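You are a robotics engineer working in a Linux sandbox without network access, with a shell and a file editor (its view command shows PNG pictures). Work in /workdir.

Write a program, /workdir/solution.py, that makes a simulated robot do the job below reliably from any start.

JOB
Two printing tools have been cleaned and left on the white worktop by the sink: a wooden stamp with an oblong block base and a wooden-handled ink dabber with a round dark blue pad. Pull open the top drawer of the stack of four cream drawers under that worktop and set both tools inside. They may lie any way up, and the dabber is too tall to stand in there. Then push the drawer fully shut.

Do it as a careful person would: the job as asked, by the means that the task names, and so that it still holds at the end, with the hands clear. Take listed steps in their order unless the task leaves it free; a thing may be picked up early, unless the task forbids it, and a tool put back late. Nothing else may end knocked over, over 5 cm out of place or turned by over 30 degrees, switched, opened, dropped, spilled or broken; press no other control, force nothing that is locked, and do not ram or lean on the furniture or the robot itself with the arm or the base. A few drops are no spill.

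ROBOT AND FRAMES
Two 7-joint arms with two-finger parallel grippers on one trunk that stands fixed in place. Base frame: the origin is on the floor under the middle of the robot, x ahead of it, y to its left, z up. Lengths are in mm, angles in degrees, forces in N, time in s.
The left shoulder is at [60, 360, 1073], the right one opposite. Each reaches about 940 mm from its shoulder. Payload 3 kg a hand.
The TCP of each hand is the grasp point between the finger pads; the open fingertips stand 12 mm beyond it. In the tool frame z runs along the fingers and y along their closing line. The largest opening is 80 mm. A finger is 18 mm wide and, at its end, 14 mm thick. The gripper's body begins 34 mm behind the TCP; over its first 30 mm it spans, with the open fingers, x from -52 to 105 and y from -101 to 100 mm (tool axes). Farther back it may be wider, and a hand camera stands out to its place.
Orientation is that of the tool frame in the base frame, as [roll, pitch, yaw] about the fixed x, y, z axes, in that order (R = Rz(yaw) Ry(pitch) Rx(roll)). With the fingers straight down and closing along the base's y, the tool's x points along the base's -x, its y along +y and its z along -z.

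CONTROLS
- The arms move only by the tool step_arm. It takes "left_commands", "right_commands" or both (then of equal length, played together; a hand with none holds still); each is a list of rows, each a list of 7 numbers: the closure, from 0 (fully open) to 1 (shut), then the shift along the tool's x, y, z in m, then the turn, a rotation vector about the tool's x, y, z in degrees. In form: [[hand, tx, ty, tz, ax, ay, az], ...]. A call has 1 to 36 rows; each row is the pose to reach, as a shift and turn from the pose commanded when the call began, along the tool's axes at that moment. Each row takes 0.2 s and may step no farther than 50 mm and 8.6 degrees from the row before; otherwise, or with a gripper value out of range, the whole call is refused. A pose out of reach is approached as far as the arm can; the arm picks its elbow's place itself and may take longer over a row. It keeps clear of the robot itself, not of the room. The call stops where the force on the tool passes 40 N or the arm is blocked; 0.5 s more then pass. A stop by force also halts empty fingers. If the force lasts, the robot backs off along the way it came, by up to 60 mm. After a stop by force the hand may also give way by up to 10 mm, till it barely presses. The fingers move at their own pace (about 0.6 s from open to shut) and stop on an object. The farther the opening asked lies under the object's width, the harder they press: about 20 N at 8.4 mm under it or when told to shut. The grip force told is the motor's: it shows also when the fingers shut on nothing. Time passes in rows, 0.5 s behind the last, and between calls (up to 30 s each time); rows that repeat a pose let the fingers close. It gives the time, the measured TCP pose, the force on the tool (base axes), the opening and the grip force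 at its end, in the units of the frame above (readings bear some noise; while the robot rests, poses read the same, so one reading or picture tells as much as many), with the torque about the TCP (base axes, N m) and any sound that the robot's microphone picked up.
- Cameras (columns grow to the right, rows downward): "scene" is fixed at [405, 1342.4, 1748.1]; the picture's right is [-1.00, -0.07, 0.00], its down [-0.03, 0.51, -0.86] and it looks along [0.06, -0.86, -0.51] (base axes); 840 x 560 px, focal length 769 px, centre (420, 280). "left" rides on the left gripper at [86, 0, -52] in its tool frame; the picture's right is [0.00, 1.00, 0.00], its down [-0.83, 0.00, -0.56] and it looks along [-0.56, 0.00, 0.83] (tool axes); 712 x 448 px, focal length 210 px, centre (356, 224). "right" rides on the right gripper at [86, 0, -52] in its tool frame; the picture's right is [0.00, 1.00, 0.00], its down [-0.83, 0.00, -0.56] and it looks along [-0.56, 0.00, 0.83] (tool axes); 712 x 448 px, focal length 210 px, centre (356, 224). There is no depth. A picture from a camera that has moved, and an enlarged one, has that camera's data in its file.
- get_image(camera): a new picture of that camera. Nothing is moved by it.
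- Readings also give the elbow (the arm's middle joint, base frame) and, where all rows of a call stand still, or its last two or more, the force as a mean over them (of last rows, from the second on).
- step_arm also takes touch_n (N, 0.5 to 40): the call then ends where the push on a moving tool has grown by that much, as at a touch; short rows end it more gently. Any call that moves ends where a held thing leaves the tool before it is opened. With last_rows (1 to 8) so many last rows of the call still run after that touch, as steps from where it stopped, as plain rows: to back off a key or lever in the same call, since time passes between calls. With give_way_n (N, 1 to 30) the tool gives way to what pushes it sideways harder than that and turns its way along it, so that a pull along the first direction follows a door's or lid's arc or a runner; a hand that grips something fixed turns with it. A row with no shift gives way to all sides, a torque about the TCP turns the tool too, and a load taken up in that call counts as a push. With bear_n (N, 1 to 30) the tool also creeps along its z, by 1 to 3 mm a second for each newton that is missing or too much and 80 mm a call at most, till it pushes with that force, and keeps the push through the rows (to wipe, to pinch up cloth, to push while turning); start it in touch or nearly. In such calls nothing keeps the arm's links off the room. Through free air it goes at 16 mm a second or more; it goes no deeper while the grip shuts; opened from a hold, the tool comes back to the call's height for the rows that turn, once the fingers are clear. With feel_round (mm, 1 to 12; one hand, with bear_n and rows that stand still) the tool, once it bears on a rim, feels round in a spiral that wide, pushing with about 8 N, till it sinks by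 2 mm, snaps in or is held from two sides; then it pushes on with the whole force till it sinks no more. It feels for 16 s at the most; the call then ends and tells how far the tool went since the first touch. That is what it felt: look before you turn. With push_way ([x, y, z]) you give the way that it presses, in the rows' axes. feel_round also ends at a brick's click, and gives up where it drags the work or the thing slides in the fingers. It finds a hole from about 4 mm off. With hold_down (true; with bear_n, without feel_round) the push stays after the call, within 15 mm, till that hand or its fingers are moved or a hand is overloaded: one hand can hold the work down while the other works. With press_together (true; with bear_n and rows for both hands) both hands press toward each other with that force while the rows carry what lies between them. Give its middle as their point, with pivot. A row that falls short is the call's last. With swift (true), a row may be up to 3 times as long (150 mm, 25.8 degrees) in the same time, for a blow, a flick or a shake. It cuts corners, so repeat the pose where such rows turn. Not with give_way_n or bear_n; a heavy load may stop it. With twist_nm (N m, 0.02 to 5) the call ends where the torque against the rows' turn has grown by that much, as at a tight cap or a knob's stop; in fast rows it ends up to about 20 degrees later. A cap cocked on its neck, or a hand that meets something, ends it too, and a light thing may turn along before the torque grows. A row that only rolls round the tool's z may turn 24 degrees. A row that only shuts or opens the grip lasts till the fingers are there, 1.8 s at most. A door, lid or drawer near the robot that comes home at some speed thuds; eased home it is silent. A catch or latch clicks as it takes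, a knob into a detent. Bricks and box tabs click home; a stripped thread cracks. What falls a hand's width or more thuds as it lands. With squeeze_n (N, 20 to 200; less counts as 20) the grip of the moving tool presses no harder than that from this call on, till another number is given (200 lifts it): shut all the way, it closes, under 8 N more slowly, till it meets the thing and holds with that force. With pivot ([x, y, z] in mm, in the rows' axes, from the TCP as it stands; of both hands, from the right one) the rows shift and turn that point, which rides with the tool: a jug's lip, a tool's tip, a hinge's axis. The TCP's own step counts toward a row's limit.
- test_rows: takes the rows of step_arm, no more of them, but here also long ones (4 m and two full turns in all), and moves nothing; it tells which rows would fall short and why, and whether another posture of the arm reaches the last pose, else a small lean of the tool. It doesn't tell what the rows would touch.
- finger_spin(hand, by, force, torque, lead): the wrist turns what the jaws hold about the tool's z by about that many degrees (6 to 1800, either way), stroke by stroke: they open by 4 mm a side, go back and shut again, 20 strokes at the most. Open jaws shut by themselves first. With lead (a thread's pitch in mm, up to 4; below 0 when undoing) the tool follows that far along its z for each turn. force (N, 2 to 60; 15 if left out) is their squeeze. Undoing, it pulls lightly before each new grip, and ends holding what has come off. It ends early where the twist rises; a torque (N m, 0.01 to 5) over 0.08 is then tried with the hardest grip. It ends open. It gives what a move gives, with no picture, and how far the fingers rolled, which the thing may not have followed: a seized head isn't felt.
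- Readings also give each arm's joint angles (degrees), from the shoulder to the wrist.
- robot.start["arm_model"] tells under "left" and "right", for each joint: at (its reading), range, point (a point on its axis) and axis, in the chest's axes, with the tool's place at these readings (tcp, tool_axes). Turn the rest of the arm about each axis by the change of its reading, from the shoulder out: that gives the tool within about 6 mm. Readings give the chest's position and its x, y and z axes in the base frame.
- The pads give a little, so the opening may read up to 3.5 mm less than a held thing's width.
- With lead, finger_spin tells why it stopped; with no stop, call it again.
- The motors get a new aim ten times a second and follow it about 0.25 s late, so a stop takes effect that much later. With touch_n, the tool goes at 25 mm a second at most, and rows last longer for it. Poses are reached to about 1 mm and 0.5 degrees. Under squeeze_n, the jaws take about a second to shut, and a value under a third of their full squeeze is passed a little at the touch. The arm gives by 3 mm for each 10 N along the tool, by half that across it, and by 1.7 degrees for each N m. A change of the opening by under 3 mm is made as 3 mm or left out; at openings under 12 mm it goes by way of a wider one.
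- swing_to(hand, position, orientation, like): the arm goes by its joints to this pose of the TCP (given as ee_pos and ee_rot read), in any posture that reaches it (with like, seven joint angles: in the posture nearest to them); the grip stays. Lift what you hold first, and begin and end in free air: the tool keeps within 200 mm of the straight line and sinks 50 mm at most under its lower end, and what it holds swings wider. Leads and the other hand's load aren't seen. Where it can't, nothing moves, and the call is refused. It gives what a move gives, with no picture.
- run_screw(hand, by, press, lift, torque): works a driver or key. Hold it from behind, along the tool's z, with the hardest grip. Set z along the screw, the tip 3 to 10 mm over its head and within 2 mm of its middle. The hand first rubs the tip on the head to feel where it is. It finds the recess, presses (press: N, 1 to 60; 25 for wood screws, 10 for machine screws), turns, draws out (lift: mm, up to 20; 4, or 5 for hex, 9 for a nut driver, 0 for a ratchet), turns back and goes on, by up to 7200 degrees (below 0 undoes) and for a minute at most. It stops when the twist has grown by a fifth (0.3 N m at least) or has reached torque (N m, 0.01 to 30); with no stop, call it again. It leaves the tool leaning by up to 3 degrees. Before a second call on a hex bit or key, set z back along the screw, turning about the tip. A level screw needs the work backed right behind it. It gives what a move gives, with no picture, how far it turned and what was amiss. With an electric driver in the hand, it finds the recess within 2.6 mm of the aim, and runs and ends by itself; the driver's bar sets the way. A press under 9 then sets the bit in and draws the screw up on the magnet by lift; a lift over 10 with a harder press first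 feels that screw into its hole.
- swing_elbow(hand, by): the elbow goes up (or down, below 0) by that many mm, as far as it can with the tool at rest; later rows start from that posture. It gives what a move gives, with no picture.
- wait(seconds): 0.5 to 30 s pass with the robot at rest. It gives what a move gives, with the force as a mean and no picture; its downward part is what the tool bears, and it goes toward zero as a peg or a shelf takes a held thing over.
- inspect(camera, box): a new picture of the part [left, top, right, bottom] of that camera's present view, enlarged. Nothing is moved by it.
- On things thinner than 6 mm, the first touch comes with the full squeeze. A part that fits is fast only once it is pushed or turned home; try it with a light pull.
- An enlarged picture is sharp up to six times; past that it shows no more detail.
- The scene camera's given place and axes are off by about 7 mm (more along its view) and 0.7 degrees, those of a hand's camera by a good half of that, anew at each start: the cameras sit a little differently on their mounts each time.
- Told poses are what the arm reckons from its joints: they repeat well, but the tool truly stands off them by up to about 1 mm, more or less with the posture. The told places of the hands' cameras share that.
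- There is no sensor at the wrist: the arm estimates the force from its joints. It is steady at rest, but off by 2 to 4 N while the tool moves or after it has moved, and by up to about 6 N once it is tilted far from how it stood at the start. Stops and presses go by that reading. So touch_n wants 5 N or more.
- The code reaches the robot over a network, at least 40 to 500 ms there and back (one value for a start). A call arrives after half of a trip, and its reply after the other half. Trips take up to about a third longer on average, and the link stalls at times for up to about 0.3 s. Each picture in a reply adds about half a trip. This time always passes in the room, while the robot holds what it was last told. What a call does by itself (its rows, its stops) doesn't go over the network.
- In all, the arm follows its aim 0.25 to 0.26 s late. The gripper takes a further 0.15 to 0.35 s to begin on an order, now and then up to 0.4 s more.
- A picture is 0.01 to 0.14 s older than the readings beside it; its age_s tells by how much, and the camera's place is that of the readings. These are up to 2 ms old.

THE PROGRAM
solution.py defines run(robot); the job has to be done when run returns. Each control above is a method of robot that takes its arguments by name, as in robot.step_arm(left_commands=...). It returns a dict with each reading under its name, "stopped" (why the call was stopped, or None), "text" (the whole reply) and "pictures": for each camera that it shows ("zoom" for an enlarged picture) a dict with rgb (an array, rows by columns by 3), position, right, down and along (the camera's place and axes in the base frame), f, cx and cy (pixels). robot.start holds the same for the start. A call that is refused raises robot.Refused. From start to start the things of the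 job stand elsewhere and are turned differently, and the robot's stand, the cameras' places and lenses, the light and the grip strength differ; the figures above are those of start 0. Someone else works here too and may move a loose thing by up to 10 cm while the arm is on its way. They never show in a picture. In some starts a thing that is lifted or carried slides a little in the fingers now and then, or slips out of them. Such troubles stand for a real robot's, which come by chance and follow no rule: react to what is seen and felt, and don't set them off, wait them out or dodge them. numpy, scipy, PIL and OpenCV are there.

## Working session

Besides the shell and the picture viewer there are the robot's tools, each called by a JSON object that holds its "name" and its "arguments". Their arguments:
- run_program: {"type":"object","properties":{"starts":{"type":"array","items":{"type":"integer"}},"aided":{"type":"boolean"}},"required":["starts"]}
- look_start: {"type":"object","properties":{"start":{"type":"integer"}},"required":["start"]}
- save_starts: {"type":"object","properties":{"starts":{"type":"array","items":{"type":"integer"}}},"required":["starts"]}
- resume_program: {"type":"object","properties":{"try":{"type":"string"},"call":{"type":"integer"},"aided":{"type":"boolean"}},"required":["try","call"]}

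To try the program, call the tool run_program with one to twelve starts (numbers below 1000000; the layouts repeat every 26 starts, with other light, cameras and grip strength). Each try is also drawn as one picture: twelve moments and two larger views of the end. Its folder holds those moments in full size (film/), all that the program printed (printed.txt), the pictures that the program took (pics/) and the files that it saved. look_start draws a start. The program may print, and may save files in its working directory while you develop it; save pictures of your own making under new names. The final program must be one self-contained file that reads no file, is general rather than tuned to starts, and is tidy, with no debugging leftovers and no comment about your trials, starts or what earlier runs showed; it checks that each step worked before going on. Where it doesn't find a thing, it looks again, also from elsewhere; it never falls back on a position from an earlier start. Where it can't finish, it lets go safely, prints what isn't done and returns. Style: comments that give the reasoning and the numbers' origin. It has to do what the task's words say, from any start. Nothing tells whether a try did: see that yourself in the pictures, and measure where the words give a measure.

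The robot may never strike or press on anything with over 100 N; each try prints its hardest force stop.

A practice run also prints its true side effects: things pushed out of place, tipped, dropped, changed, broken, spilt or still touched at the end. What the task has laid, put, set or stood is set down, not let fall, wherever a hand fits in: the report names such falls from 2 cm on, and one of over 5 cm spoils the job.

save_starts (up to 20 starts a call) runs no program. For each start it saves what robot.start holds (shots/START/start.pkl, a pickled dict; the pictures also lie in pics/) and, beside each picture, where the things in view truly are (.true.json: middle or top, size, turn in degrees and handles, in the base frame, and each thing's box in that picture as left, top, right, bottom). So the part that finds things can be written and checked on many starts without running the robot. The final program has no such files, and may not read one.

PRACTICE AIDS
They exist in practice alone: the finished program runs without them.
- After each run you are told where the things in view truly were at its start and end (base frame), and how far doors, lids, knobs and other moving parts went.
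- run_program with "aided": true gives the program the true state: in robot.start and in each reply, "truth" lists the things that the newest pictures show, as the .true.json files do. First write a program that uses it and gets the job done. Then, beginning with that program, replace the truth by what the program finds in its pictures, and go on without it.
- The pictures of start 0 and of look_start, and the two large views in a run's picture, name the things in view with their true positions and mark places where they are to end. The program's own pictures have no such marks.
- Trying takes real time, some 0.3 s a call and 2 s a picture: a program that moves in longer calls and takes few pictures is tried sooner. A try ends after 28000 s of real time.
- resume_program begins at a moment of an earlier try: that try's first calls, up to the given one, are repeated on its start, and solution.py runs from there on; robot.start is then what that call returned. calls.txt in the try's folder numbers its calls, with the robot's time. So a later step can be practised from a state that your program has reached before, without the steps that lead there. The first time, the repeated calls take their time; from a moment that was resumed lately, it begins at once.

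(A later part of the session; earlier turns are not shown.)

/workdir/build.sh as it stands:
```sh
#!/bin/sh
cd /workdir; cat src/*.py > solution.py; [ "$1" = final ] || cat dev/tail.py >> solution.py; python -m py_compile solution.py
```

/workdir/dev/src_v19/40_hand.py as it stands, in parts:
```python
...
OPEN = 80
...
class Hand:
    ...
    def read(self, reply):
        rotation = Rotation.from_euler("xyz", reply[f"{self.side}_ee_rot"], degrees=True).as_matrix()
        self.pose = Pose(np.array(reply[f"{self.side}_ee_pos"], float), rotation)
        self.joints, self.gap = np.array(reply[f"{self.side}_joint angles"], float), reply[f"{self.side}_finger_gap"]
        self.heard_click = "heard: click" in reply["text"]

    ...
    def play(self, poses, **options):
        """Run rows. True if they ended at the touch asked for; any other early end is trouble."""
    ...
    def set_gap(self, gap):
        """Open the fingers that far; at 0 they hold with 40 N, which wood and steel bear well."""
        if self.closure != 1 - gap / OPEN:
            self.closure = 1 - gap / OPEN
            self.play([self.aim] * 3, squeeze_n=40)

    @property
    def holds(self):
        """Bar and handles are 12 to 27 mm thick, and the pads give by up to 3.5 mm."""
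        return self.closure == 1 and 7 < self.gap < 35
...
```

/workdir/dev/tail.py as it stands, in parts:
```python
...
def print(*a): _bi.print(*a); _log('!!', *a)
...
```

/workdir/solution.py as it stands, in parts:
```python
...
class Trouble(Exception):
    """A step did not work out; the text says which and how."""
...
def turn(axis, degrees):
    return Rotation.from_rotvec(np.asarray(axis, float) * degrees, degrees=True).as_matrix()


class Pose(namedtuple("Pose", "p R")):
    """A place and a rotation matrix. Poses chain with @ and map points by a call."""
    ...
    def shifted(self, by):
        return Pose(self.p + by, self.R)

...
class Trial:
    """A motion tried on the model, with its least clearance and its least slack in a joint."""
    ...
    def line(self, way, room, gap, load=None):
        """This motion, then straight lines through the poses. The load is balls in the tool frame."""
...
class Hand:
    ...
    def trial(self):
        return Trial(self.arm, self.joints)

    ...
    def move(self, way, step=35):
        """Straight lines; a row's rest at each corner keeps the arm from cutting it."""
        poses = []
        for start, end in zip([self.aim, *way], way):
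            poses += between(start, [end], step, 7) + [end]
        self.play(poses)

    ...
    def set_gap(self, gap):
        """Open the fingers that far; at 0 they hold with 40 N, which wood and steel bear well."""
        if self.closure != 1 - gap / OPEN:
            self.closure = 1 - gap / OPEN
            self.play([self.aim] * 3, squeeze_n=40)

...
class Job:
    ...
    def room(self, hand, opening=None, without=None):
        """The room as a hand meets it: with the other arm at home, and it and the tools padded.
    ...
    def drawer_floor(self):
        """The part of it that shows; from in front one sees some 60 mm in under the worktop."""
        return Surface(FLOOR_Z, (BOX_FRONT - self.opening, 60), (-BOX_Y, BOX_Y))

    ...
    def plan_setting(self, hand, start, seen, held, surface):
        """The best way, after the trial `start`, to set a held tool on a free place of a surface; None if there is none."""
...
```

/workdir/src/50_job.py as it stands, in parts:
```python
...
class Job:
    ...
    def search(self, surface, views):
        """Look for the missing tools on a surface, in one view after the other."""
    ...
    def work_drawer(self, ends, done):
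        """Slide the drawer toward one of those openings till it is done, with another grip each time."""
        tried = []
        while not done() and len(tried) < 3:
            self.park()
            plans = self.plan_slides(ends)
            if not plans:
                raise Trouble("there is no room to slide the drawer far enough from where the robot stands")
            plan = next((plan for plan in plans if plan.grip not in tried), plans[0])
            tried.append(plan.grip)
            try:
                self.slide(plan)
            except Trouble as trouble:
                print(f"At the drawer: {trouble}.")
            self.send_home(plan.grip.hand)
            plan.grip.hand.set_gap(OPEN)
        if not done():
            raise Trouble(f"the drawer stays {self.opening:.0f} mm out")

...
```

```bash
cd /workdir && ls runs/021_start1008/film; cut -c1-200 runs/021_start1008/log.txt | sed -n 1,32p; cat dev/slot2d.py
```

```text
00_0s.png
01_7s.png
02_27s.png
03_34s.png
04_43s.png
05_50s.png
06_61s.png
07_67s.png
08_72s.png
09_79s.png
10_91s.png
11_93s.png
> cabinet (array([ 333.9, -374.5,    0. ]), np.float64(-45.2)) None
  #1 7.3 step_arm l c[-552.9  542.8 1279.6] F[1.6, -2.2, -0.5] gap 80.1 q[21, -51, -15, 128, -12, 101, 8] 
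  #2 8.8 step_arm r c[  15.2  -20.9 1280.2] F[1.5, 0.6, -0.8] gap 80.1 q[-4, -48, -1, 129, -1, 99, -6] 
  #3 11.1 step_arm r c[  39.9   29.4 1170.2] F[-1.3, 0.8, 2.2] gap 80.1 q[-18, -53, 15, 150, 3, 69, 36] 
  #4 get_image right
> cabinet (array([ 334. , -374.2,    0. ]), np.float64(-45.15)) None
> find1 stamp z910: c[161.1 220.7 945. ] up True m 0.63 
> find2 ink dabber z910: c[ 98.  116.  957.5] up True m 0.76 
  #5 20.1 swing_to r c[  15.7  -20.7 1280. ] F[1.6, 1.6, -2.1] gap 80.1 q[-4, -48, -2, 129, -1, 99, -6] 
> plan_slides 0.5s (4, 38, 'left', (40, 0, 30), array([  51.4,   -1. ,   12.3,  126.9, -105.7,   16.5,   26. ]), 100)
  #6 22.6 step_arm l c[-551.9  542.9 1279.7] F[1.7, -1.0, -0.7] gap 34.1 q[21, -51, -15, 128, -12, 101, 8] 
  #7 24.8 swing_to l c[-249.7  525.  1291. ] F[0.2, -0.6, -1.8] gap 34.1 q[34, -26, 0, 128, -58, 58, 17] 
  #8 26.9 swing_to l c[-140.   105.  1094.9] F[0.1, 1.4, 0.3] gap 34.1 q[48, -1, 14, 126, -105, 16, 26] 
  #9 30.7 step_arm l c[-55.7  39.1 814.3] F[-0.7, 0.6, 1.0] gap 34.1 q[58, 47, 16, 107, -150, 61, 66] 
  #10 34.2 step_arm l c[ -1.3  39.5 804.2] F[-2.9, 1.4, 1.3] gap 34.1 q[57, 54, 15, 94, -151, 55, 63] {'touch_n': 10}
  #11 35.9 step_arm l c[ -1.2  39.3 805. ] F[-2.2, 1.2, 3.5] gap 11.7 q[57, 54, 15, 94, -151, 55, 63] 
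  #12 38.9 step_arm l c[-37.   39.5 805.7] F[1.7, -4.5, 0.9] gap 11.7 q[56, 48, 17, 101, -147, 51, 61] {'touch_n': 25}
  #13 43.2 step_arm l c[-82.4  39.3 806.7] F[0.8, -0.8, 4.7] gap 11.7 q[54, 43, 18, 108, -139, 42, 56] {'touch_n': 15} stopped in row 18 (left hand): the force on the tool changed by as much as was as
  #14 44.9 step_arm l c[-82.1  39.3 804.7] F[0.1, 0.1, 1.5] gap 33.7 q[54, 43, 18, 107, -138, 42, 56] 
  #15 49.5 step_arm l c[-137.1  105.5 1093.7] F[-0.4, -0.8, 1.3] gap 33.7 q[44, 0, 18, 126, -104, 16, 24] 
  #16 test_rows left every row is in reach
  #17 51.0 step_arm l c[-137.1  105.5 1118.9] F[-0.7, -0.4, -0.2] gap 33.7 q[44, -2, 18, 126, -96, 14, 17] 
  #18 53.0 swing_to l c[-253.2  519.2 1296.9] F[-0.2, -3.1, -2.2] gap 33.7 q[31, -27, 2, 127, -54, 57, 12] 
  #19 54.9 swing_to l c[-553.1  542.9 1279.1] F[0.2, -1.5, -0.5] gap 33.7 q[22, -52, -16, 129, -13, 101, 9] 
  #20 56.9 step_arm l c[-552.6  542.9 1279.3] F[0.2, -1.5, -0.6] gap 80.1 q[22, -51, -16, 128, -12, 101, 9] 
!! Giving up: the drawer meets the robot's platform after 80 mm, and the tools do not fit through the 22 mm that this leaves open.
> plan_slides 0.6s (4, 13, 'left', (40, 0, 30), array([  48.3,   -1.1,   15.2,  126.9, -106.3,   16.2,   26.6]), 0)
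  #21 59.5 step_arm l c[-552.6  542.9 1279.3] F[0.1, -1.5, -0.6] gap 33.9 q[22, -51, -16, 128, -12, 101, 9] 
  #22 61.5 swing_to l c[-249.6  522.3 1295.3] F[-0.2, -1.5, -3.0] gap 33.9 q[35, -26, 0, 127, -59, 58, 18] 
  #23 63.4 swing_to l c[-139.7  104.6 1094.9] F[0.0, 1.6, 1.6] gap 33.9 q[45, 0, 18, 126, -107, 16, 27] 
  #24 67.1 step_arm l c[-131.4   41.   829.2] F[0.1, 1.0, 1.2] gap 33.9 q[55, 35, 19, 119, -138, 46, 60] 
  #25 70.6 step_arm l c[-82.5  40.5 804.6] F[-1.4, 0.4, 1.1] gap 33.9 q[55, 43, 18, 108, -140, 44, 57] {'touch_n': 10}
import numpy as np, sys
from scipy.optimize import differential_evolution
def dens(P):
    P=np.array(P,float); return np.vstack([np.linspace(a,b,max(2,int(np.linalg.norm(b-a)/1.5))) for a,b in zip(P,np.roll(P,-1,0))])
def sym(pr): return dens([(r,z) for z,r in pr]+[(-r,z) for z,r in pr[::-1]])
TOOL={'dab':sym([(0,18.5),(5,22.5),(11,23.5),(17,19),(23,10),(25,9),(70,9),(78,12),(84,13),(90,11),(95,4)]),
      'sta':sym([(0,16),(21,16),(21,8),(46,7),(53,11),(59,12.5),(65,10.5),(70,4)])}
# hand: (ahead, back)
HAND=dens([(9,-12),(9,8),(10,34),(21,34),(52,50),(56,90),(-31,90),(-31,64),(-21,34),(-10,34),(-9,8),(-9,-12)])
def sd(P,b):
    d=np.maximum(np.array([b[0],b[2]])-P,P-np.array([b[1],b[3]]))
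    return (np.linalg.norm(np.maximum(d,0),axis=1)+np.minimum(d.max(1),0)).min()
def rot(P,a):
    a=np.radians(a); return np.c_[P[:,0]*np.cos(a)-P[:,1]*np.sin(a),P[:,0]*np.sin(a)+P[:,1]*np.cos(a)]
O=float(sys.argv[1])
B=[(37.5-O,55.5-O,700,877),(40-O,67.5-O,700,845),(-3.5,200,880,910),(55,200,855,880)]
def clear(n,h,dl,x,z,a,window=False):
    T=rot(TOOL[n],a)+(x,z); tcp=rot(np.array([[0,h]]),a)[0]+(x,z); H=rot(HAND,a+dl)+tcp
    P=np.vstack([T,H]); c=min(sd(P,b) for b in B)
    if window: c=min(c,P[:,1].min()-845)
    return c,tcp,T[:,1].min()
if __name__=='__main__' and len(sys.argv)>2:
  for n,h in (('dab',86),('sta',61)):
    for dl in (5,10,15,20):
        r=differential_evolution(lambda v:-clear(n,h,dl,*v,True)[0],[(-30,10),(845,870),(0,40)],seed=0,tol=1e-3,maxiter=40)
        print(n,dl,'window',r.x.round(1),round(-r.fun,1),end=' | ')
        for z in (845,835,820,810,800,785,775):
            r=differential_evolution(lambda v:-clear(n,h,dl,v[0],z,v[1])[0],[(-30,60),(0,50)],seed=0,tol=1e-3,maxiter=25)
            print(z,r.x.round(0),round(-r.fun,1),end=' ')
        print(flush=True)
```

View /workdir/runs/021_start1008/film/04_43s.png

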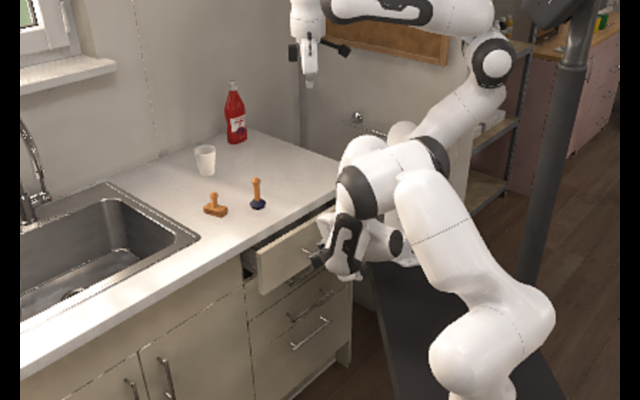

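{"name": "run_program", "arguments": {"starts": [1022,1023,1024,1025,1026,1027,1028,1030,1031,1033,1035,1014], "aided": true}}

```text
start 1022: the program ran to its end; ended at 220 s after 74 calls; force stops 0; side effects: none; picture: runs/022_start1022/film.png
truly, at the start (base frame, mm): top sink unit drawer middle [738.0, 23.0, 788.0], slid to 0.0 (shut 0.0, open 455.0); thank you stamp middle [571.0, 182.0, 945.0], turned -138.0 degrees; ink dabber middle [693.0, -22.0, 957.0], turned 65.0 degrees
truly, at the end (base frame, mm): top sink unit drawer middle [738.0, 23.0, 788.0], slid to 0.0 (shut 0.0, open 455.0); thank you stamp middle [739.0, -61.0, 802.0], turned -138.0 degrees; ink dabber middle [656.0, 107.0, 786.0], turned 94.0 degrees
truly, parts that move: top sink unit drawer slides from 0 (shut) to 455 (open) mm: 0 at the start, 0 to 294.8 on the way, 0 at the end; second sink unit drawer slides from 0 (shut) to 455 (open) mm: 0 at the start, 0 to 0 on the way, 0 at the end; third sink unit drawer slides from 0 (shut) to 455 (open) mm: 0 at the start, 0 to 0 on the way, 0 at the end
Done: both tools are in the drawer and it is shut.

start 1023: the program ran to its end; ended at 218 s after 75 calls; force stops 0; side effects: none; picture: runs/022_start1023/film.png
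truly, at the start (base frame, mm): top sink unit drawer middle [739.0, -127.0, 788.0], slid to 0.0 (shut 0.0, open 455.0); thank you stamp middle [708.0, 11.0, 945.0], turned -153.0 degrees; ink dabber middle [818.0, -290.0, 957.0], turned -48.0 degrees
truly, at the end (base frame, mm): top sink unit drawer middle [738.0, -127.0, 788.0], slid to 0.0 (shut 0.0, open 455.0); thank you stamp middle [738.0, -46.0, 802.0], turned -152.0 degrees; ink dabber middle [652.0, -218.0, 786.0], turned -98.0 degrees
truly, parts that move: top sink unit drawer slides from 0 (shut) to 455 (open) mm: 0 at the start, 0 to 294.2 on the way, 0 at the end; second sink unit drawer slides from 0 (shut) to 455 (open) mm: 0 at the start, 0 to 0 on the way, 0 at the end; third sink unit drawer slides from 0 (shut) to 455 (open) mm: 0 at the start, 0 to 0 on the way, 0 at the end
Done: both tools are in the drawer and it is shut.

start 1024: the program ran to its end; ended at 199 s after 74 calls; force stops 0; side effects: none; picture: runs/022_start1024/film.png
truly, at the start (base frame, mm): top sink unit drawer middle [738.0, 73.0, 788.0], slid to 0.0 (shut 0.0, open 455.0); thank you stamp middle [529.0, -7.0, 945.0], turned 57.0 degrees; ink dabber middle [551.0, -93.0, 957.0], turned 71.0 degrees
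truly, at the end (base frame, mm): top sink unit drawer middle [738.0, 73.0, 788.0], slid to 0.0 (shut 0.0, open 455.0); thank you stamp middle [740.0, -12.0, 802.0], turned 72.0 degrees; ink dabber middle [649.0, 159.0, 786.0], turned 94.0 degrees
truly, parts that move: top sink unit drawer slides from 0 (shut) to 455 (open) mm: 0 at the start, 0 to 295.1 on the way, 0 at the end; second sink unit drawer slides from 0 (shut) to 455 (open) mm: 0 at the start, 0 to 0 on the way, 0 at the end; third sink unit drawer slides from 0 (shut) to 455 (open) mm: 0 at the start, 0 to 0 on the way, 0 at the end
Done: both tools are in the drawer and it is shut.

start 1025: the program ran to its end; ended at 222 s after 78 calls; force stops 0; side effects: none; picture: runs/022_start1025/film.png
truly, at the start (base frame, mm): top sink unit drawer middle [789.0, -177.0, 788.0], slid to 0.0 (shut 0.0, open 455.0); thank you stamp middle [883.0, 39.0, 945.0], turned 1.0 degrees; ink dabber middle [796.0, 11.0, 957.0], turned -126.0 degrees
truly, at the end (base frame, mm): top sink unit drawer middle [789.0, -177.0, 788.0], slid to -0.0 (shut 0.0, open 455.0); thank you stamp middle [807.0, -263.0, 802.0], turned -28.0 degrees
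truly, parts that move: top sink unit drawer slides from 0 (shut) to 455 (open) mm: 0 at the start, 0 to 297.3 on the way, -0 at the end; second sink unit drawer slides from 0 (shut) to 455 (open) mm: 0 at the start, 0 to 0 on the way, 0 at the end; third sink unit drawer slides from 0 (shut) to 455 (open) mm: 0 at the start, 0 to 0 on the way, 0 at the end; tap lever turns from 0 (shut) to 40 (open) degrees: -0 at the start, -0 to -0 on the way, -0 at the end; tap spout turns from 0 (shut) to 60 (open) degrees: 0 at the start, 0 to 0 on the way, 0 at the end
Done: both tools are in the drawer and it is shut.

start 1026: the program ran to its end; ended at 286 s after 101 calls; force stops 2, the hardest at 40 N; side effects: none; picture: runs/022_start1026/film.png
truly, at the start (base frame, mm): top sink unit drawer middle [788.0, -27.0, 788.0], slid to 0.0 (shut 0.0, open 455.0); thank you stamp middle [583.0, 102.0, 945.0], turned 81.0 degrees; ink dabber middle [673.0, -20.0, 957.0], turned -77.0 degrees
truly, at the end (base frame, mm): top sink unit drawer middle [788.0, -27.0, 788.0], slid to 0.1 (shut 0.0, open 455.0); thank you stamp middle [788.0, -114.0, 802.0], turned 81.0 degrees; ink dabber middle [699.0, 54.0, 786.0], turned -91.0 degrees
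truly, parts that move: top sink unit drawer slides from 0 (shut) to 455 (open) mm: 0 at the start, 0 to 295.7 on the way, 0.1 at the end; second sink unit drawer slides from 0 (shut) to 455 (open) mm: 0 at the start, 0 to 0 on the way, 0 at the end; third sink unit drawer slides from 0 (shut) to 455 (open) mm: 0 at the start, 0 to 0 on the way, 0 at the end
At the drawer: the left hand stopped early (stopped in row 1 (left hand): the force on the tool passed its limit at 40 N (the readings are from after the stop); the commanded pose is now the measured one).
At the drawer: the left hand stopped early (stopped in row 1 (left hand): the force on the tool passed its limit at 40 N (the readings are from after the stop); the commanded pose is now the measured one).
Done: both tools are in the drawer and it is shut.

start 1027: the program ran to its end; ended at 238 s after 86 calls; force stops 0; side effects: none; picture: runs/022_start1027/film.png
truly, at the start (base frame, mm): top sink unit drawer middle [739.0, -127.0, 788.0], slid to 0.0 (shut 0.0, open 455.0); thank you stamp middle [859.0, 104.0, 945.0], turned -70.0 degrees; ink dabber middle [749.0, -170.0, 957.0], turned 58.0 degrees
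truly, at the end (base frame, mm): top sink unit drawer middle [739.0, -127.0, 788.0], slid to 0.0 (shut 0.0, open 455.0); thank you stamp middle [742.0, -210.0, 802.0], turned -100.0 degrees; ink dabber middle [657.0, -220.0, 786.0], turned 95.0 degrees
truly, parts that move: top sink unit drawer slides from 0 (shut) to 455 (open) mm: 0 at the start, 0 to 298.2 on the way, 0 at the end; second sink unit drawer slides from 0 (shut) to 455 (open) mm: 0 at the start, 0 to 0 on the way, 0 at the end; third sink unit drawer slides from 0 (shut) to 455 (open) mm: 0 at the start, 0 to 0 on the way, 0 at the end; tap lever turns from 0 (shut) to 40 (open) degrees: -0 at the start, -0 to -0 on the way, -0 at the end; tap spout turns from 0 (shut) to 60 (open) degrees: 0 at the start, 0 to 0 on the way, 0 at the end
Looking again: the ink dabber is no longer as it was seen.
Done: both tools are in the drawer and it is shut.

start 1028: the program ran to its end; ended at 215 s after 75 calls; force stops 0; side effects: none; picture: runs/022_start1028/film.png
truly, at the start (base frame, mm): top sink unit drawer middle [738.0, 23.0, 788.0], slid to 0.0 (shut 0.0, open 455.0); thank you stamp middle [644.0, 149.0, 945.0], turned 160.0 degrees; ink dabber middle [681.0, -23.0, 957.0], turned -119.0 degrees
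truly, at the end (base frame, mm): top sink unit drawer middle [738.0, 23.0, 788.0], slid to -0.0 (shut 0.0, open 455.0); thank you stamp middle [709.0, -62.0, 802.0], turned 159.0 degrees; ink dabber middle [652.0, 108.0, 786.0], turned -86.0 degrees
truly, parts that move: top sink unit drawer slides from 0 (shut) to 455 (open) mm: 0 at the start, 0 to 298.2 on the way, -0 at the end; second sink unit drawer slides from 0 (shut) to 455 (open) mm: 0 at the start, 0 to 0 on the way, 0 at the end; third sink unit drawer slides from 0 (shut) to 455 (open) mm: 0 at the start, 0 to 0 on the way, 0 at the end
Done: both tools are in the drawer and it is shut.

start 1030: the program ran to its end; ended at 223 s after 74 calls; force stops 0; side effects: none; picture: runs/022_start1030/film.png
truly, at the start (base frame, mm): top sink unit drawer middle [788.0, -77.0, 788.0], slid to 0.0 (shut 0.0, open 455.0); thank you stamp middle [816.0, 7.0, 945.0], turned -89.0 degrees; ink dabber middle [795.0, -100.0, 957.0], turned -121.0 degrees
truly, at the end (base frame, mm): top sink unit drawer middle [788.0, -77.0, 788.0], slid to 0.0 (shut 0.0, open 455.0); thank you stamp middle [804.0, 7.0, 802.0], turned -88.0 degrees; ink dabber middle [705.0, -166.0, 786.0], turned -85.0 degrees
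truly, parts that move: top sink unit drawer slides from 0 (shut) to 455 (open) mm: 0 at the start, 0 to 295.9 on the way, 0 at the end; second sink unit drawer slides from 0 (shut) to 455 (open) mm: 0 at the start, 0 to 0 on the way, 0 at the end; third sink unit drawer slides from 0 (shut) to 455 (open) mm: 0 at the start, 0 to 0 on the way, 0 at the end
Done: both tools are in the drawer and it is shut.

start 1031: the program ran to its end; ended at 216 s after 74 calls; force stops 0; side effects: none; picture: runs/022_start1031/film.png
truly, at the start (base frame, mm): top sink unit drawer middle [838.0, -127.0, 788.0], slid to 0.0 (shut 0.0, open 455.0); thank you stamp middle [724.0, 75.0, 945.0], turned -47.0 degrees; ink dabber middle [748.0, -212.0, 957.0], turned -38.0 degrees
truly, at the end (base frame, mm): top sink unit drawer middle [838.0, -127.0, 788.0], slid to 0.0 (shut 0.0, open 455.0); thank you stamp middle [840.0, -211.0, 802.0], turned -47.0 degrees; ink dabber middle [752.0, -44.0, 786.0], turned -100.0 degrees
truly, parts that move: top sink unit drawer slides from 0 (shut) to 455 (open) mm: 0 at the start, 0 to 296.4 on the way, 0 at the end; second sink unit drawer slides from 0 (shut) to 455 (open) mm: 0 at the start, 0 to 0 on the way, 0 at the end; third sink unit drawer slides from 0 (shut) to 455 (open) mm: 0 at the start, 0 to 0 on the way, 0 at the end
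Done: both tools are in the drawer and it is shut.

start 1033: the program ran to its end; ended at 230 s after 75 calls; force stops 0; side effects: none; picture: runs/022_start1033/film.png
truly, at the start (base frame, mm): top sink unit drawer middle [738.0, -77.0, 788.0], slid to 0.0 (shut 0.0, open 455.0); thank you stamp middle [589.0, 104.0, 945.0], turned -156.0 degrees; ink dabber middle [651.0, -133.0, 957.0], turned -162.0 degrees; plastic cup middle [854.0, 0.0, 952.0], turned 90.0 degrees
truly, at the end (base frame, mm): top sink unit drawer middle [738.0, -77.0, 788.0], slid to 0.0 (shut 0.0, open 455.0); thank you stamp middle [725.0, -161.0, 802.0], turned 174.0 degrees; ink dabber middle [654.0, -1.0, 786.0], turned -77.0 degrees
truly, parts that move: top sink unit drawer slides from 0 (shut) to 455 (open) mm: 0 at the start, 0 to 296.6 on the way, 0 at the end; second sink unit drawer slides from 0 (shut) to 455 (open) mm: 0 at the start, 0 to 0 on the way, 0 at the end; third sink unit drawer slides from 0 (shut) to 455 (open) mm: 0 at the start, 0 to 0 on the way, 0 at the end
Done: both tools are in the drawer and it is shut.

start 1035: the program ran to its end; ended at 227 s after 82 calls; force stops 0; side effects: none; picture: runs/022_start1035/film.png
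truly, at the start (base frame, mm): top sink unit drawer middle [838.0, -27.0, 788.0], slid to 0.0 (shut 0.0, open 455.0); thank you stamp middle [796.0, 33.0, 945.0], turned 86.0 degrees; ink dabber middle [705.0, -31.0, 957.0], turned -58.0 degrees
truly, at the end (base frame, mm): top sink unit drawer middle [838.0, -27.0, 788.0], slid to 0.0 (shut 0.0, open 455.0); thank you stamp middle [823.0, -116.0, 802.0], turned 86.0 degrees; ink dabber middle [753.0, 55.0, 786.0], turned -95.0 degrees
truly, parts that move: top sink unit drawer slides from 0 (shut) to 455 (open) mm: 0 at the start, 0 to 297.1 on the way, 0 at the end; second sink unit drawer slides from 0 (shut) to 455 (open) mm: 0 at the start, 0 to 0 on the way, 0 at the end; third sink unit drawer slides from 0 (shut) to 455 (open) mm: 0 at the start, 0 to 0 on the way, 0 at the end
Looking again: the ink dabber is 82 mm from where it was seen.
Done: both tools are in the drawer and it is shut.

start 1014: the program ran to its end; ended at 233 s after 75 calls; force stops 0; side effects: none; picture: runs/022_start1014/film.png
truly, at the start (base frame, mm): top sink unit drawer middle [788.0, 123.0, 788.0], slid to 0.0 (shut 0.0, open 455.0); thank you stamp middle [745.0, 106.0, 945.0], turned 147.0 degrees; ink dabber middle [872.0, -42.0, 957.0], turned 164.0 degrees
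truly, at the end (base frame, mm): top sink unit drawer middle [788.0, 123.0, 788.0], slid to 0.0 (shut 0.0, open 455.0); thank you stamp middle [786.0, 37.0, 802.0], turned 147.0 degrees; ink dabber middle [700.0, 204.0, 786.0], turned 51.0 degrees
truly, parts that move: top sink unit drawer slides from 0 (shut) to 455 (open) mm: 0 at the start, 0 to 293 on the way, 0 at the end; second sink unit drawer slides from 0 (shut) to 455 (open) mm: 0 at the start, 0 to 0 on the way, 0 at the end; third sink unit drawer slides from 0 (shut) to 455 (open) mm: 0 at the start, 0 to 0 on the way, 0 at the end
Done: both tools are in the drawer and it is shut.
```

```bash
cd /workdir && grep -n -B3 -A1 "passed its limit" runs/022_start1026/log.txt | grep -v '!!' | cut -c1-150; grep -h "cabinet" runs/022_start1026/log.txt; echo; for d in runs/022_*; do echo $d $(grep -h "true bar" $d/log.txt | tail -1 | sed 's/.*true bar at//'); grep -B1 -E "gap 1[01]\.[0-9] " $d/log.txt | grep -A1 "'touch_n': 10" | grep -v '^--' | sed -E 's/ q\[.*//; s/.*step_arm//' | paste - - ; done; grep -h "bar\b" -i runs/022_start1026/calls.txt | head -3; sed -n 14,22p runs/022_start1026/calls.txt | cut -c1-200
```

```text
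79-  #61 178.2 swing_to l c[-139.9   17.1 1095.4] F[0.8, -1.7, 0.9] gap 33.7 q[-49, 40, 117, 140, -92, 77, 20] 
80-  #62 182.6 step_arm l c[-336.3    0.7  842.2] F[1.4, -0.1, 3.5] gap 33.7 q[-32, -24, 113, 150, -60, 27, 50] 
81-  #63 186.2 step_arm l c[-297.2    0.9  804.9] F[-1.9, 2.2, 1.7] gap 33.7 q[-42, -37, 118, 147, -61, 15, 53] {'touch_n': 10}
82:  #64 187.5 step_arm l c[-296.4    0.9  805.4] F[-1.5, 0.3, 0.3] gap 11.9 q[-41, -37, 118, 147, -61, 15, 53]  stopped in row 1 (left hand): the for
83-  #65 189.1 step_arm l c[-296.4    0.9  805.4] F[-1.4, 0.8, 0.2] gap 33.9 q[-41, -37, 118, 147, -61, 15, 53] 
84-  #66 194.3 step_arm l c[-139.3   16.8 1094.4] F[1.0, -1.4, 0.8] gap 33.9 q[12, -20, 39, 143, -56, 32, 8] 
86-  #67 test_rows left every row is in reach
--
95-  #75 212.1 swing_to l c[-139.7   -3.3 1096. ] F[0.1, 0.8, 1.2] gap 34.5 q[-45, 37, 114, 137, -91, 76, 20] 
96-  #76 216.4 step_arm l c[-337.2  -38.6  842.7] F[0.9, -0.3, 1.5] gap 34.5 q[22, 28, 60, 141, -88, 68, 59] 
97-  #77 220.1 step_arm l c[-298.2  -38.6  804.2] F[1.3, 0.3, 2.3] gap 34.5 q[23, 34, 52, 138, -97, 68, 61] {'touch_n': 10}
98:  #78 221.4 step_arm l c[-296.4  -38.3  805.7] F[1.4, 0.2, 1.0] gap 11.9 q[23, 34, 52, 138, -97, 68, 61]  stopped in row 1 (left hand): the force o
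99-  #79 223.2 step_arm l c[-296.5  -38.4  805.7] F[0.9, -0.3, 1.0] gap 33.7 q[23, 34, 52, 138, -97, 68, 61] 
100-  #80 228.3 step_arm l c[-140.2   -3.7 1094.9] F[-0.1, -1.1, 0.7] gap 33.7 q[11, -17, 42, 139, -58, 35, 10] 
102-  #81 test_rows left every row is in reach
> cabinet (array([551.4, -30.4,   0. ]), np.float64(0.2)) true bar at [  0.6   3.4 805. ]
> cabinet (array([551.6, -31. ,   0. ]), np.float64(0.25)) true bar at [  0.4   4.  805. ]

runs/022_start1014 [ -1.3 3.2 805. ]
 r c[  0.9   0.  805. ] F[1.8, 1.8, 1.1] gap 34.3	 r c[  0.4   0.1 804.2] F[-1.2, 1.5, -0.3] gap 11.5
 r c[-294.2   -0.5  804.8] F[1.6, 0.4, 1.7] gap 34.3	 r c[-294.4   -0.6  804.5] F[1.1, 0.1, 1.5] gap 11.7
runs/022_start1022 [ -2.2 -0.6 805. ]
 r c[ -0.7  40.5 805.1] F[-0.8, 0.0, -0.7] gap 33.8	 r c[ -0.8  40.4 804.7] F[-1.6, -0.2, 0.1] gap 11.5
 r c[-296.1   39.9  803.7] F[-0.8, 0.4, 0.7] gap 34.0	 r c[-296.2   39.8  803.5] F[-1.1, 0.2, 0.6] gap 11.8
runs/022_start1023 [ -1. 3.1 805. ]
 l c[ -0.2  39.5 805.4] F[-3.8, 2.0, 1.0] gap 33.6	 l c[ -0.6  39.3 804.5] F[-3.8, 0.5, -0.8] gap 11.8
 l c[-296.9   39.5  804.7] F[-0.8, 1.2, 2.7] gap 33.6	 l c[-295.9   39.6  805.8] F[-0.5, 1.7, 5.0] gap 11.8
runs/022_start1024 [ -1.3 -0.7 805. ]
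 r c[ -0.1  -0.7 805.1] F[0.5, -0.2, 2.5] gap 34.5	 r c[ -0.5  -0.8 804.6] F[-0.2, 0.3, 2.4] gap 11.8
 r c[-297.5   -0.8  805.5] F[0.4, 0.3, 3.0] gap 34.0	 r c[-297.2   -0.9  805.5] F[1.5, 0.3, 4.3] gap 11.8
runs/022_start1025 [ -1.8 2.4 805. ]
 l c[ -0.6  38.3 804.7] F[1.2, 3.8, 0.7] gap 33.7	 l c[ -0.7  38.2 804.8] F[0.8, 3.9, 1.3] gap 11.8
 l c[-297.8   40.1  804. ] F[1.0, 2.9, 1.1] gap 34.2	 l c[-297.7   40.1  804.2] F[1.8, 2.4, 2.2] gap 11.8
runs/022_start1026 [ 0.4 4. 805. ]
 l c[ -0.3   0.6 804.9] F[-1.1, -0.3, 1.8] gap 33.7	 l c[ -0.2   0.6 804.9] F[-1.0, -0.2, 1.6] gap 11.7
 l c[-297.2    0.9  804.9] F[-1.9, 2.2, 1.7] gap 33.7	 l c[-296.4    0.9  805.4] F[-1.5, 0.3, 0.3] gap 11.9
 l c[-298.2  -38.6  804.2] F[1.3, 0.3, 2.3] gap 34.5	 l c[-296.4  -38.3  805.7] F[1.4, 0.2, 1.0] gap 11.9
 r c[-298.6   40.3  805.7] F[0.3, -1.6, 0.5] gap 34.3	 r c[-297.4   40.5  806.8] F[2.2, -1.8, 4.9] gap 11.9
runs/022_start1027 [ -1.4 0.6 805. ]
 l c[  0.1  39.  803.9] F[4.2, -2.3, 3.9] gap 34.0	 l c[ -0.2  38.6 804.9] F[5.6, -1.9, 3.0] gap 11.8
 l c[-299.5   40.   804.9] F[2.5, -0.1, 1.6] gap 34.4	 l c[-299.3   40.1  804.9] F[2.8, -0.8, 1.5] gap 11.8
runs/022_start1028 [ 1.5 0.5 805. ]
 l c[ -0.2 -39.7 804.3] F[0.4, 2.6, -1.5] gap 34.5	 l c[ -0.1 -39.7 805.8] F[0.7, 3.1, 1.9] gap 11.8
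 r c[-299.7   39.5  804.8] F[-1.3, 0.3, -0.9] gap 34.5	 r c[-298.3   40.   806.7] F[3.3, 0.5, 3.4] gap 11.8
runs/022_start1030 [ -0.9 1.9 805. ]
 l c[ -0.9   0.4 804.3] F[1.6, 6.9, -0.6] gap 34.0	 l c[ -0.8   0.4 804.6] F[2.0, 6.6, 0.7] gap 11.7
 l c[-297.2   -0.6  803.9] F[0.6, 3.7, 0.1] gap 34.2	 l c[-296.9   -0.5  804.8] F[2.3, 3.7, 2.2] gap 11.7
runs/022_start1031 [ 0. 1.4 805. ]
 l c[ -0.7  -0.9 805.6] F[-1.6, 0.1, 2.0] gap 34.4	 l c[ -0.5  -0.6 804.9] F[-1.4, 0.6, 2.2] gap 11.8
 l c[-298.1    0.9  805.1] F[-0.5, 1.4, 0.8] gap 33.5	 l c[-298.1    0.9  805.3] F[-0.1, 1.6, 1.8] gap 11.8
runs/022_start1033 [ -1.7 2.3 805. ]
 l c[ -0.7  -0.2 804. ] F[-4.2, 2.6, -0.4] gap 33.9	 l c[ -0.8  -0.4 804.4] F[-3.8, 2.7, 0.0] gap 11.8
 l c[-299.7   -0.4  805.4] F[-0.9, 2.2, 0.9] gap 33.6	 l c[-299.5   -0.4  805.7] F[0.2, 2.4, 2.2] gap 11.8
runs/022_start1035 [ -0.3 4.3 805. ]
 l c[ -0.3  -2.1 804.1] F[-0.3, 2.0, 0.3] gap 34.4	 l c[ -0.3  -2.  804.5] F[-0.3, 1.7, 1.4] gap 11.8
 l c[-298.6   -0.5  805.6] F[0.2, 1.5, -0.1] gap 33.8	 l c[-298.6   -0.1  805.4] F[0.3, 1.2, -0.4] gap 11.8
14 57.4 s step_arm
15 65.4 s step_arm
16 69.0 s step_arm
17 71.3 s step_arm
18 76.5 s step_arm
19 76.8 s test_rows
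20 78.1 s step_arm
21 80.2 s swing_to
22 82.4 s swing_to
```

```bash
cd /workdir && python - <<'E'
p='src/40_hand.py'; s=open(p).read()
a='''        """Open the fingers that far; at 0 they hold with 40 N, which wood and steel bear well."""
        if self.closure != 1 - gap / OPEN:
            self.closure = 1 - gap / OPEN
            self.play([self.aim] * 3, squeeze_n=40)
'''
b='''        """Open the fingers that far; at 0 they hold with 40 N, which wood and steel bear well.

        They shut softly first: the finger that meets a fixed bar before the other shoves the arm."""
        if self.closure != 1 - gap / OPEN:
            self.closure = 1 - gap / OPEN
            for squeeze in (40,) if gap else (20, 40):
                self.play([self.aim] * 3, squeeze_n=squeeze)
'''
assert a in s; open(p,'w').write(s.replace(a,b))
p='src/50_job.py'; s=open(p).read()
s=s.replace("len(tried) < 3:","len(tried) < 4:"); open(p,'w').write(s)
E
cat > dev/inhand.py <<'E'
import sys,re,glob
for d in sorted(sum((glob.glob(f'/workdir/runs/{a}*') for a in sys.argv[1:]),[])):
    out=[];cur=[]
    for l in open(d+'/log.txt'):
        m=re.search(r'gap ([\d.]+) .*?INHAND \[([^\]]*)\] tilt (\d+)',l)
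        if m and 7<float(m[1])<30: cur.append([round(float(x)) for x in m[2].split()])
        elif cur and l.startswith('  #') and not re.search(r'gap (1|2)\d\.',l): out.append(cur);cur=[]
    print(d[-9:], ' | '.join(' '.join(f'{x},{z}' for x,y,z in c) for c in out))
E
python dev/inhand.py 022; grep -h -o "gripper_force[^,]*" runs/022_start1026/calls.txt | head -2
```

```text
start1014 1,12 1,12 1,12 1,12 | 8,8 8,8 8,8 8,9 11,4
start1022 4,12 3,12 4,12 3,11 | 8,7 8,7 8,7 10,3
start1023 2,13 2,13 2,13 2,13 | 6,9 6,9 6,9 6,9 8,5
start1024 -43,13 2,13 2,13 3,13 | 9,8 15,13 14,12 14,12 19,4
start1025 8,7 8,7 8,7 8,7 11,3 | 18,15 17,15 18,14 18,14 17,14
start1026 5,12 5,12 4,12 4,11 | 8,9 8,9 8,10 8,9 11,5
start1027 7,8 7,8 7,8 10,4 | 7,6 7,6 6,5 6,5 73,-13
start1028 3,13 2,13 3,12 2,13 | 10,8 10,8 10,8 12,4
start1030 12,8 12,8 12,7 13,5 | 4,8 3,8 4,8 3,8
start1031 5,12 5,11 5,11 4,11 | 10,7 10,8 10,8 10,8 12,4
start1033 4,11 5,10 5,9 5,9 | 8,9 10,12 9,12 9,11 13,4
start1035 0,10 0,9 0,9 0,8 | 8,6 8,7 8,8 8,8 11,4
```

```bash
cd /workdir && cat > dev/inject.py <<'E'

# ---- fault injection for testing the recovery
_rng = None; _done = set(); _put = Job.put
def _bad_put(s, hand, seen, held):
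    global _rng
    if _rng is None: _rng = np.random.default_rng(int(s.robot.start['pictures']['left']['rgb'].sum()))
    if seen.shape.name in _done: return _put(s, hand, seen, held)
    _done.add(seen.shape.name)
    mode = _rng.choice(MODES[seen.shape.name]); print('INJECT', seen.shape.name, mode)
    if mode == 'none': return _put(s, hand, seen, held)
    if mode == 'stand':
        plan = s.plan_setting(hand, hand.trial(), seen._replace(upright=False), held, s.drawer_floor())
        if plan is None: return _put(s, hand, seen, held)
        return _put(s, hand, seen._replace(upright=False), held)
    up = hand.aim.shifted(35 * Z); hand.move([up], step=12)
    if mode == 'top':
        for _ in range(30):
            a = _rng.uniform(0, 2 * np.pi); p = Pose(up.p + 10 * Z, turn((np.cos(a), np.sin(a), 0), 50) @ up.R)
            if hand.trial().line([p], s.room(hand, without=seen.shape), 40): hand.move([p]); break
    else:
        plan = s.plan_setting(hand, Trial(hand.arm, hand.joints), seen, held, s.drawer_floor())
        if plan: hand.move([Pose(plan.way[1].p, plan.way[1].R)], step=20)
    hand.set_gap(40); hand.set_gap(0)
    raise Trouble('injected slip')
Job.put = _bad_put
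MODES = {'stamp': ['top', 'top', 'drawer', 'none'], 'ink dabber': ['top', 'top', 'top', 'drawer', 'stand']}
E
./build.sh && cat dev/inject.py >> solution.py
```

```text
(no output)
```

{"name": "run_program", "arguments": {"starts": [1026,1015,1016,1017,1018,1019,1020,1021], "aided": true}}

```text
start 1026: the program ran to its end; ended at 274 s after 105 calls; force stops 0; side effects: none; picture: runs/023_start1026/film.png
truly, at the start (base frame, mm): top sink unit drawer middle [788.0, -27.0, 788.0], slid to 0.0 (shut 0.0, open 455.0); thank you stamp middle [583.0, 102.0, 945.0], turned 81.0 degrees; ink dabber middle [673.0, -20.0, 957.0], turned -77.0 degrees
truly, at the end (base frame, mm): top sink unit drawer middle [788.0, -27.0, 788.0], slid to -0.0 (shut 0.0, open 455.0); thank you stamp middle [851.0, -126.0, 802.0], turned 81.0 degrees; ink dabber middle [741.0, -111.0, 786.0], turned -129.0 degrees
truly, parts that move: top sink unit drawer slides from 0 (shut) to 455 (open) mm: 0 at the start, 0 to 296.6 on the way, -0 at the end; second sink unit drawer slides from 0 (shut) to 455 (open) mm: 0 at the start, 0 to 0 on the way, 0 at the end; third sink unit drawer slides from 0 (shut) to 455 (open) mm: 0 at the start, 0 to 0 on the way, 0 at the end
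INJECT stamp drawer
Looking again: injected slip.
INJECT ink dabber top
Looking again: injected slip.
Done: both tools are in the drawer and it is shut.

start 1015: the program ran to its end; ended at 279 s after 106 calls; force stops 0; side effects: dabber was dropped, not set down; picture: runs/023_start1015/film.png
truly, at the start (base frame, mm): top sink unit drawer middle [838.0, 73.0, 788.0], slid to 0.0 (shut 0.0, open 455.0); thank you stamp middle [844.0, 80.0, 945.0], turned 42.0 degrees; ink dabber middle [681.0, -89.0, 957.0], turned -79.0 degrees
truly, at the end (base frame, mm): top sink unit drawer middle [838.0, 73.0, 788.0], slid to 0.0 (shut 0.0, open 455.0); thank you stamp middle [824.0, 160.0, 802.0], turned 39.0 degrees; ink dabber middle [843.0, 11.0, 786.0], turned -77.0 degrees
truly, parts that move: top sink unit drawer slides from 0 (shut) to 455 (open) mm: 0 at the start, 0 to 296.3 on the way, 0 at the end; second sink unit drawer slides from 0 (shut) to 455 (open) mm: 0 at the start, 0 to 0 on the way, 0 at the end; third sink unit drawer slides from 0 (shut) to 455 (open) mm: 0 at the start, 0 to 0 on the way, 0 at the end
INJECT ink dabber drawer
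Looking again: injected slip.
INJECT stamp top
Looking again: injected slip.
Done: both tools are in the drawer and it is shut.

start 1016: the program ran to its end; ended at 326 s after 120 calls; force stops 0; side effects: none; picture: runs/023_start1016/film.png
truly, at the start (base frame, mm): top sink unit drawer middle [788.0, -77.0, 788.0], slid to 0.0 (shut 0.0, open 455.0); thank you stamp middle [684.0, -84.0, 945.0], turned 62.0 degrees; ink dabber middle [773.0, -297.0, 957.0], turned 157.0 degrees
truly, at the end (base frame, mm): top sink unit drawer middle [788.0, -77.0, 788.0], slid to 0.0 (shut 0.0, open 455.0); thank you stamp middle [773.0, -164.0, 802.0], turned 64.0 degrees; ink dabber middle [704.0, 8.0, 786.0], turned 48.0 degrees
truly, parts that move: top sink unit drawer slides from 0 (shut) to 455 (open) mm: 0 at the start, 0 to 295.9 on the way, 0 at the end; second sink unit drawer slides from 0 (shut) to 455 (open) mm: 0 at the start, 0 to 0 on the way, 0 at the end; third sink unit drawer slides from 0 (shut) to 455 (open) mm: 0 at the start, 0 to 0 on the way, 0 at the end
INJECT stamp top
Looking again: injected slip.
INJECT ink dabber stand
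Looking again: the right hand stopped early (stopped in row 5 (right hand): the arm was blocked; the commanded pose is now the measured one).
Done: both tools are in the drawer and it is shut.

start 1017: the program ran to its end; ended at 287 s after 97 calls; force stops 0; side effects: none; picture: runs/023_start1017/film.png
truly, at the start (base frame, mm): top sink unit drawer middle [788.0, -77.0, 788.0], slid to 0.0 (shut 0.0, open 455.0); thank you stamp middle [704.0, -17.0, 945.0], turned -53.0 degrees; ink dabber middle [597.0, -164.0, 957.0], turned 40.0 degrees
truly, at the end (base frame, mm): top sink unit drawer middle [788.0, -77.0, 788.0], slid to -0.0 (shut 0.0, open 455.0); thank you stamp middle [786.0, 3.0, 802.0], turned -54.0 degrees; ink dabber middle [735.0, -164.0, 786.0], turned 52.0 degrees
truly, parts that move: top sink unit drawer slides from 0 (shut) to 455 (open) mm: 0 at the start, 0 to 294.8 on the way, -0 at the end; second sink unit drawer slides from 0 (shut) to 455 (open) mm: 0 at the start, 0 to 0 on the way, 0 at the end; third sink unit drawer slides from 0 (shut) to 455 (open) mm: 0 at the start, 0 to 0 on the way, 0 at the end
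INJECT stamp none
INJECT ink dabber top
Looking again: injected slip.
Done: both tools are in the drawer and it is shut.

start 1018: the program ran to its end; ended at 279 s after 109 calls; force stops 0; side effects: dabber on the floor; dabber was dropped, not set down; picture: runs/023_start1018/film.png
truly, at the start (base frame, mm): top sink unit drawer middle [738.0, 73.0, 788.0], slid to 0.0 (shut 0.0, open 455.0); thank you stamp middle [531.0, 129.0, 945.0], turned 54.0 degrees; ink dabber middle [528.0, -138.0, 957.0], turned -156.0 degrees; washing-up liquid middle [1000.0, -80.0, 1022.0], turned -90.0 degrees; plastic cup middle [870.0, 150.0, 952.0], turned 90.0 degrees
truly, at the end (base frame, mm): top sink unit drawer middle [738.0, 73.0, 788.0], slid to 0.0 (shut 0.0, open 455.0); thank you stamp middle [736.0, -13.0, 802.0], turned 77.0 degrees; ink dabber middle [481.0, -216.0, 19.0], turned 180.0 degrees
truly, parts that move: top sink unit drawer slides from 0 (shut) to 455 (open) mm: 0 at the start, 0 to 295.3 on the way, 0 at the end; second sink unit drawer slides from 0 (shut) to 455 (open) mm: 0 at the start, 0 to 0 on the way, 0 at the end; third sink unit drawer slides from 0 (shut) to 455 (open) mm: 0 at the start, 0 to 0 on the way, 0 at the end
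INJECT stamp top
Looking again: injected slip.
INJECT ink dabber top
Looking again: injected slip.
Not done: the ink dabber does not lie in the drawer.

start 1019: the program ran to its end; ended at 274 s after 106 calls; force stops 0; side effects: stamp was dropped, not set down; dabber was dropped, not set down; picture: runs/023_start1019/film.png
truly, at the start (base frame, mm): top sink unit drawer middle [738.0, -77.0, 788.0], slid to 0.0 (shut 0.0, open 455.0); thank you stamp middle [529.0, 116.0, 945.0], turned 27.0 degrees; ink dabber middle [672.0, -129.0, 957.0], turned 97.0 degrees; washing-up liquid middle [1000.0, -230.0, 1022.0], turned -90.0 degrees
truly, at the end (base frame, mm): top sink unit drawer middle [738.0, -77.0, 788.0], slid to 0.0 (shut 0.0, open 455.0); ink dabber middle [735.0, -160.0, 786.0], turned 90.0 degrees
truly, parts that move: top sink unit drawer slides from 0 (shut) to 455 (open) mm: 0 at the start, 0 to 295.5 on the way, 0 at the end; second sink unit drawer slides from 0 (shut) to 455 (open) mm: 0 at the start, 0 to 0 on the way, 0 at the end; third sink unit drawer slides from 0 (shut) to 455 (open) mm: 0 at the start, 0 to 0 on the way, 0 at the end
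INJECT stamp top
Looking again: injected slip.
INJECT ink dabber drawer
Looking again: injected slip.
Looking again: the stamp is no longer as it was seen.
Done: both tools are in the drawer and it is shut.

start 1020: the program ran to its end; ended at 279 s after 107 calls; force stops 0; side effects: none; picture: runs/023_start1020/film.png
truly, at the start (base frame, mm): top sink unit drawer middle [738.0, 23.0, 788.0], slid to 0.0 (shut 0.0, open 455.0); thank you stamp middle [736.0, -80.0, 945.0], turned 69.0 degrees; ink dabber middle [622.0, -207.0, 957.0], turned 31.0 degrees
truly, at the end (base frame, mm): top sink unit drawer middle [738.0, 23.0, 788.0], slid to 0.0 (shut 0.0, open 455.0); thank you stamp middle [736.0, 106.0, 802.0], turned 69.0 degrees; ink dabber middle [654.0, -64.0, 786.0], turned 107.0 degrees
truly, parts that move: top sink unit drawer slides from 0 (shut) to 455 (open) mm: 0 at the start, 0 to 294 on the way, 0 at the end; second sink unit drawer slides from 0 (shut) to 455 (open) mm: 0 at the start, 0 to 0 on the way, 0 at the end; third sink unit drawer slides from 0 (shut) to 455 (open) mm: 0 at the start, 0 to 0 on the way, 0 at the end
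INJECT stamp none
Looking again: the ink dabber is 69 mm from where it was seen.
INJECT ink dabber stand
Looking again: the right hand stopped early (stopped in row 5 (right hand): the arm was blocked (forearm on something outside); the commanded pose is now the measured one).
Done: both tools are in the drawer and it is shut.

start 1021: the program ran to its end; ended at 306 s after 118 calls; force stops 0; side effects: stamp was dropped, not set down; picture: runs/023_start1021/film.png
truly, at the start (base frame, mm): top sink unit drawer middle [788.0, -27.0, 788.0], slid to 0.0 (shut 0.0, open 455.0); thank you stamp middle [809.0, -57.0, 945.0], turned 153.0 degrees; ink dabber middle [856.0, -144.0, 957.0], turned 118.0 degrees; plastic cup middle [1010.0, 85.0, 952.0], turned 90.0 degrees
truly, at the end (base frame, mm): top sink unit drawer middle [788.0, -27.0, 788.0], slid to 0.1 (shut 0.0, open 455.0); thank you stamp middle [788.0, -114.0, 802.0], turned 145.0 degrees; ink dabber middle [772.0, 58.0, 786.0], turned -70.0 degrees
truly, parts that move: top sink unit drawer slides from 0 (shut) to 455 (open) mm: 0 at the start, 0 to 296.4 on the way, 0.1 at the end; second sink unit drawer slides from 0 (shut) to 455 (open) mm: 0 at the start, 0 to 0 on the way, 0 at the end; third sink unit drawer slides from 0 (shut) to 455 (open) mm: 0 at the start, 0 to 0 on the way, 0 at the end
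INJECT stamp drawer
Looking again: injected slip.
INJECT ink dabber top
Looking again: injected slip.
Looking again: the stamp is no longer as it was seen.
Done: both tools are in the drawer and it is shut.
```

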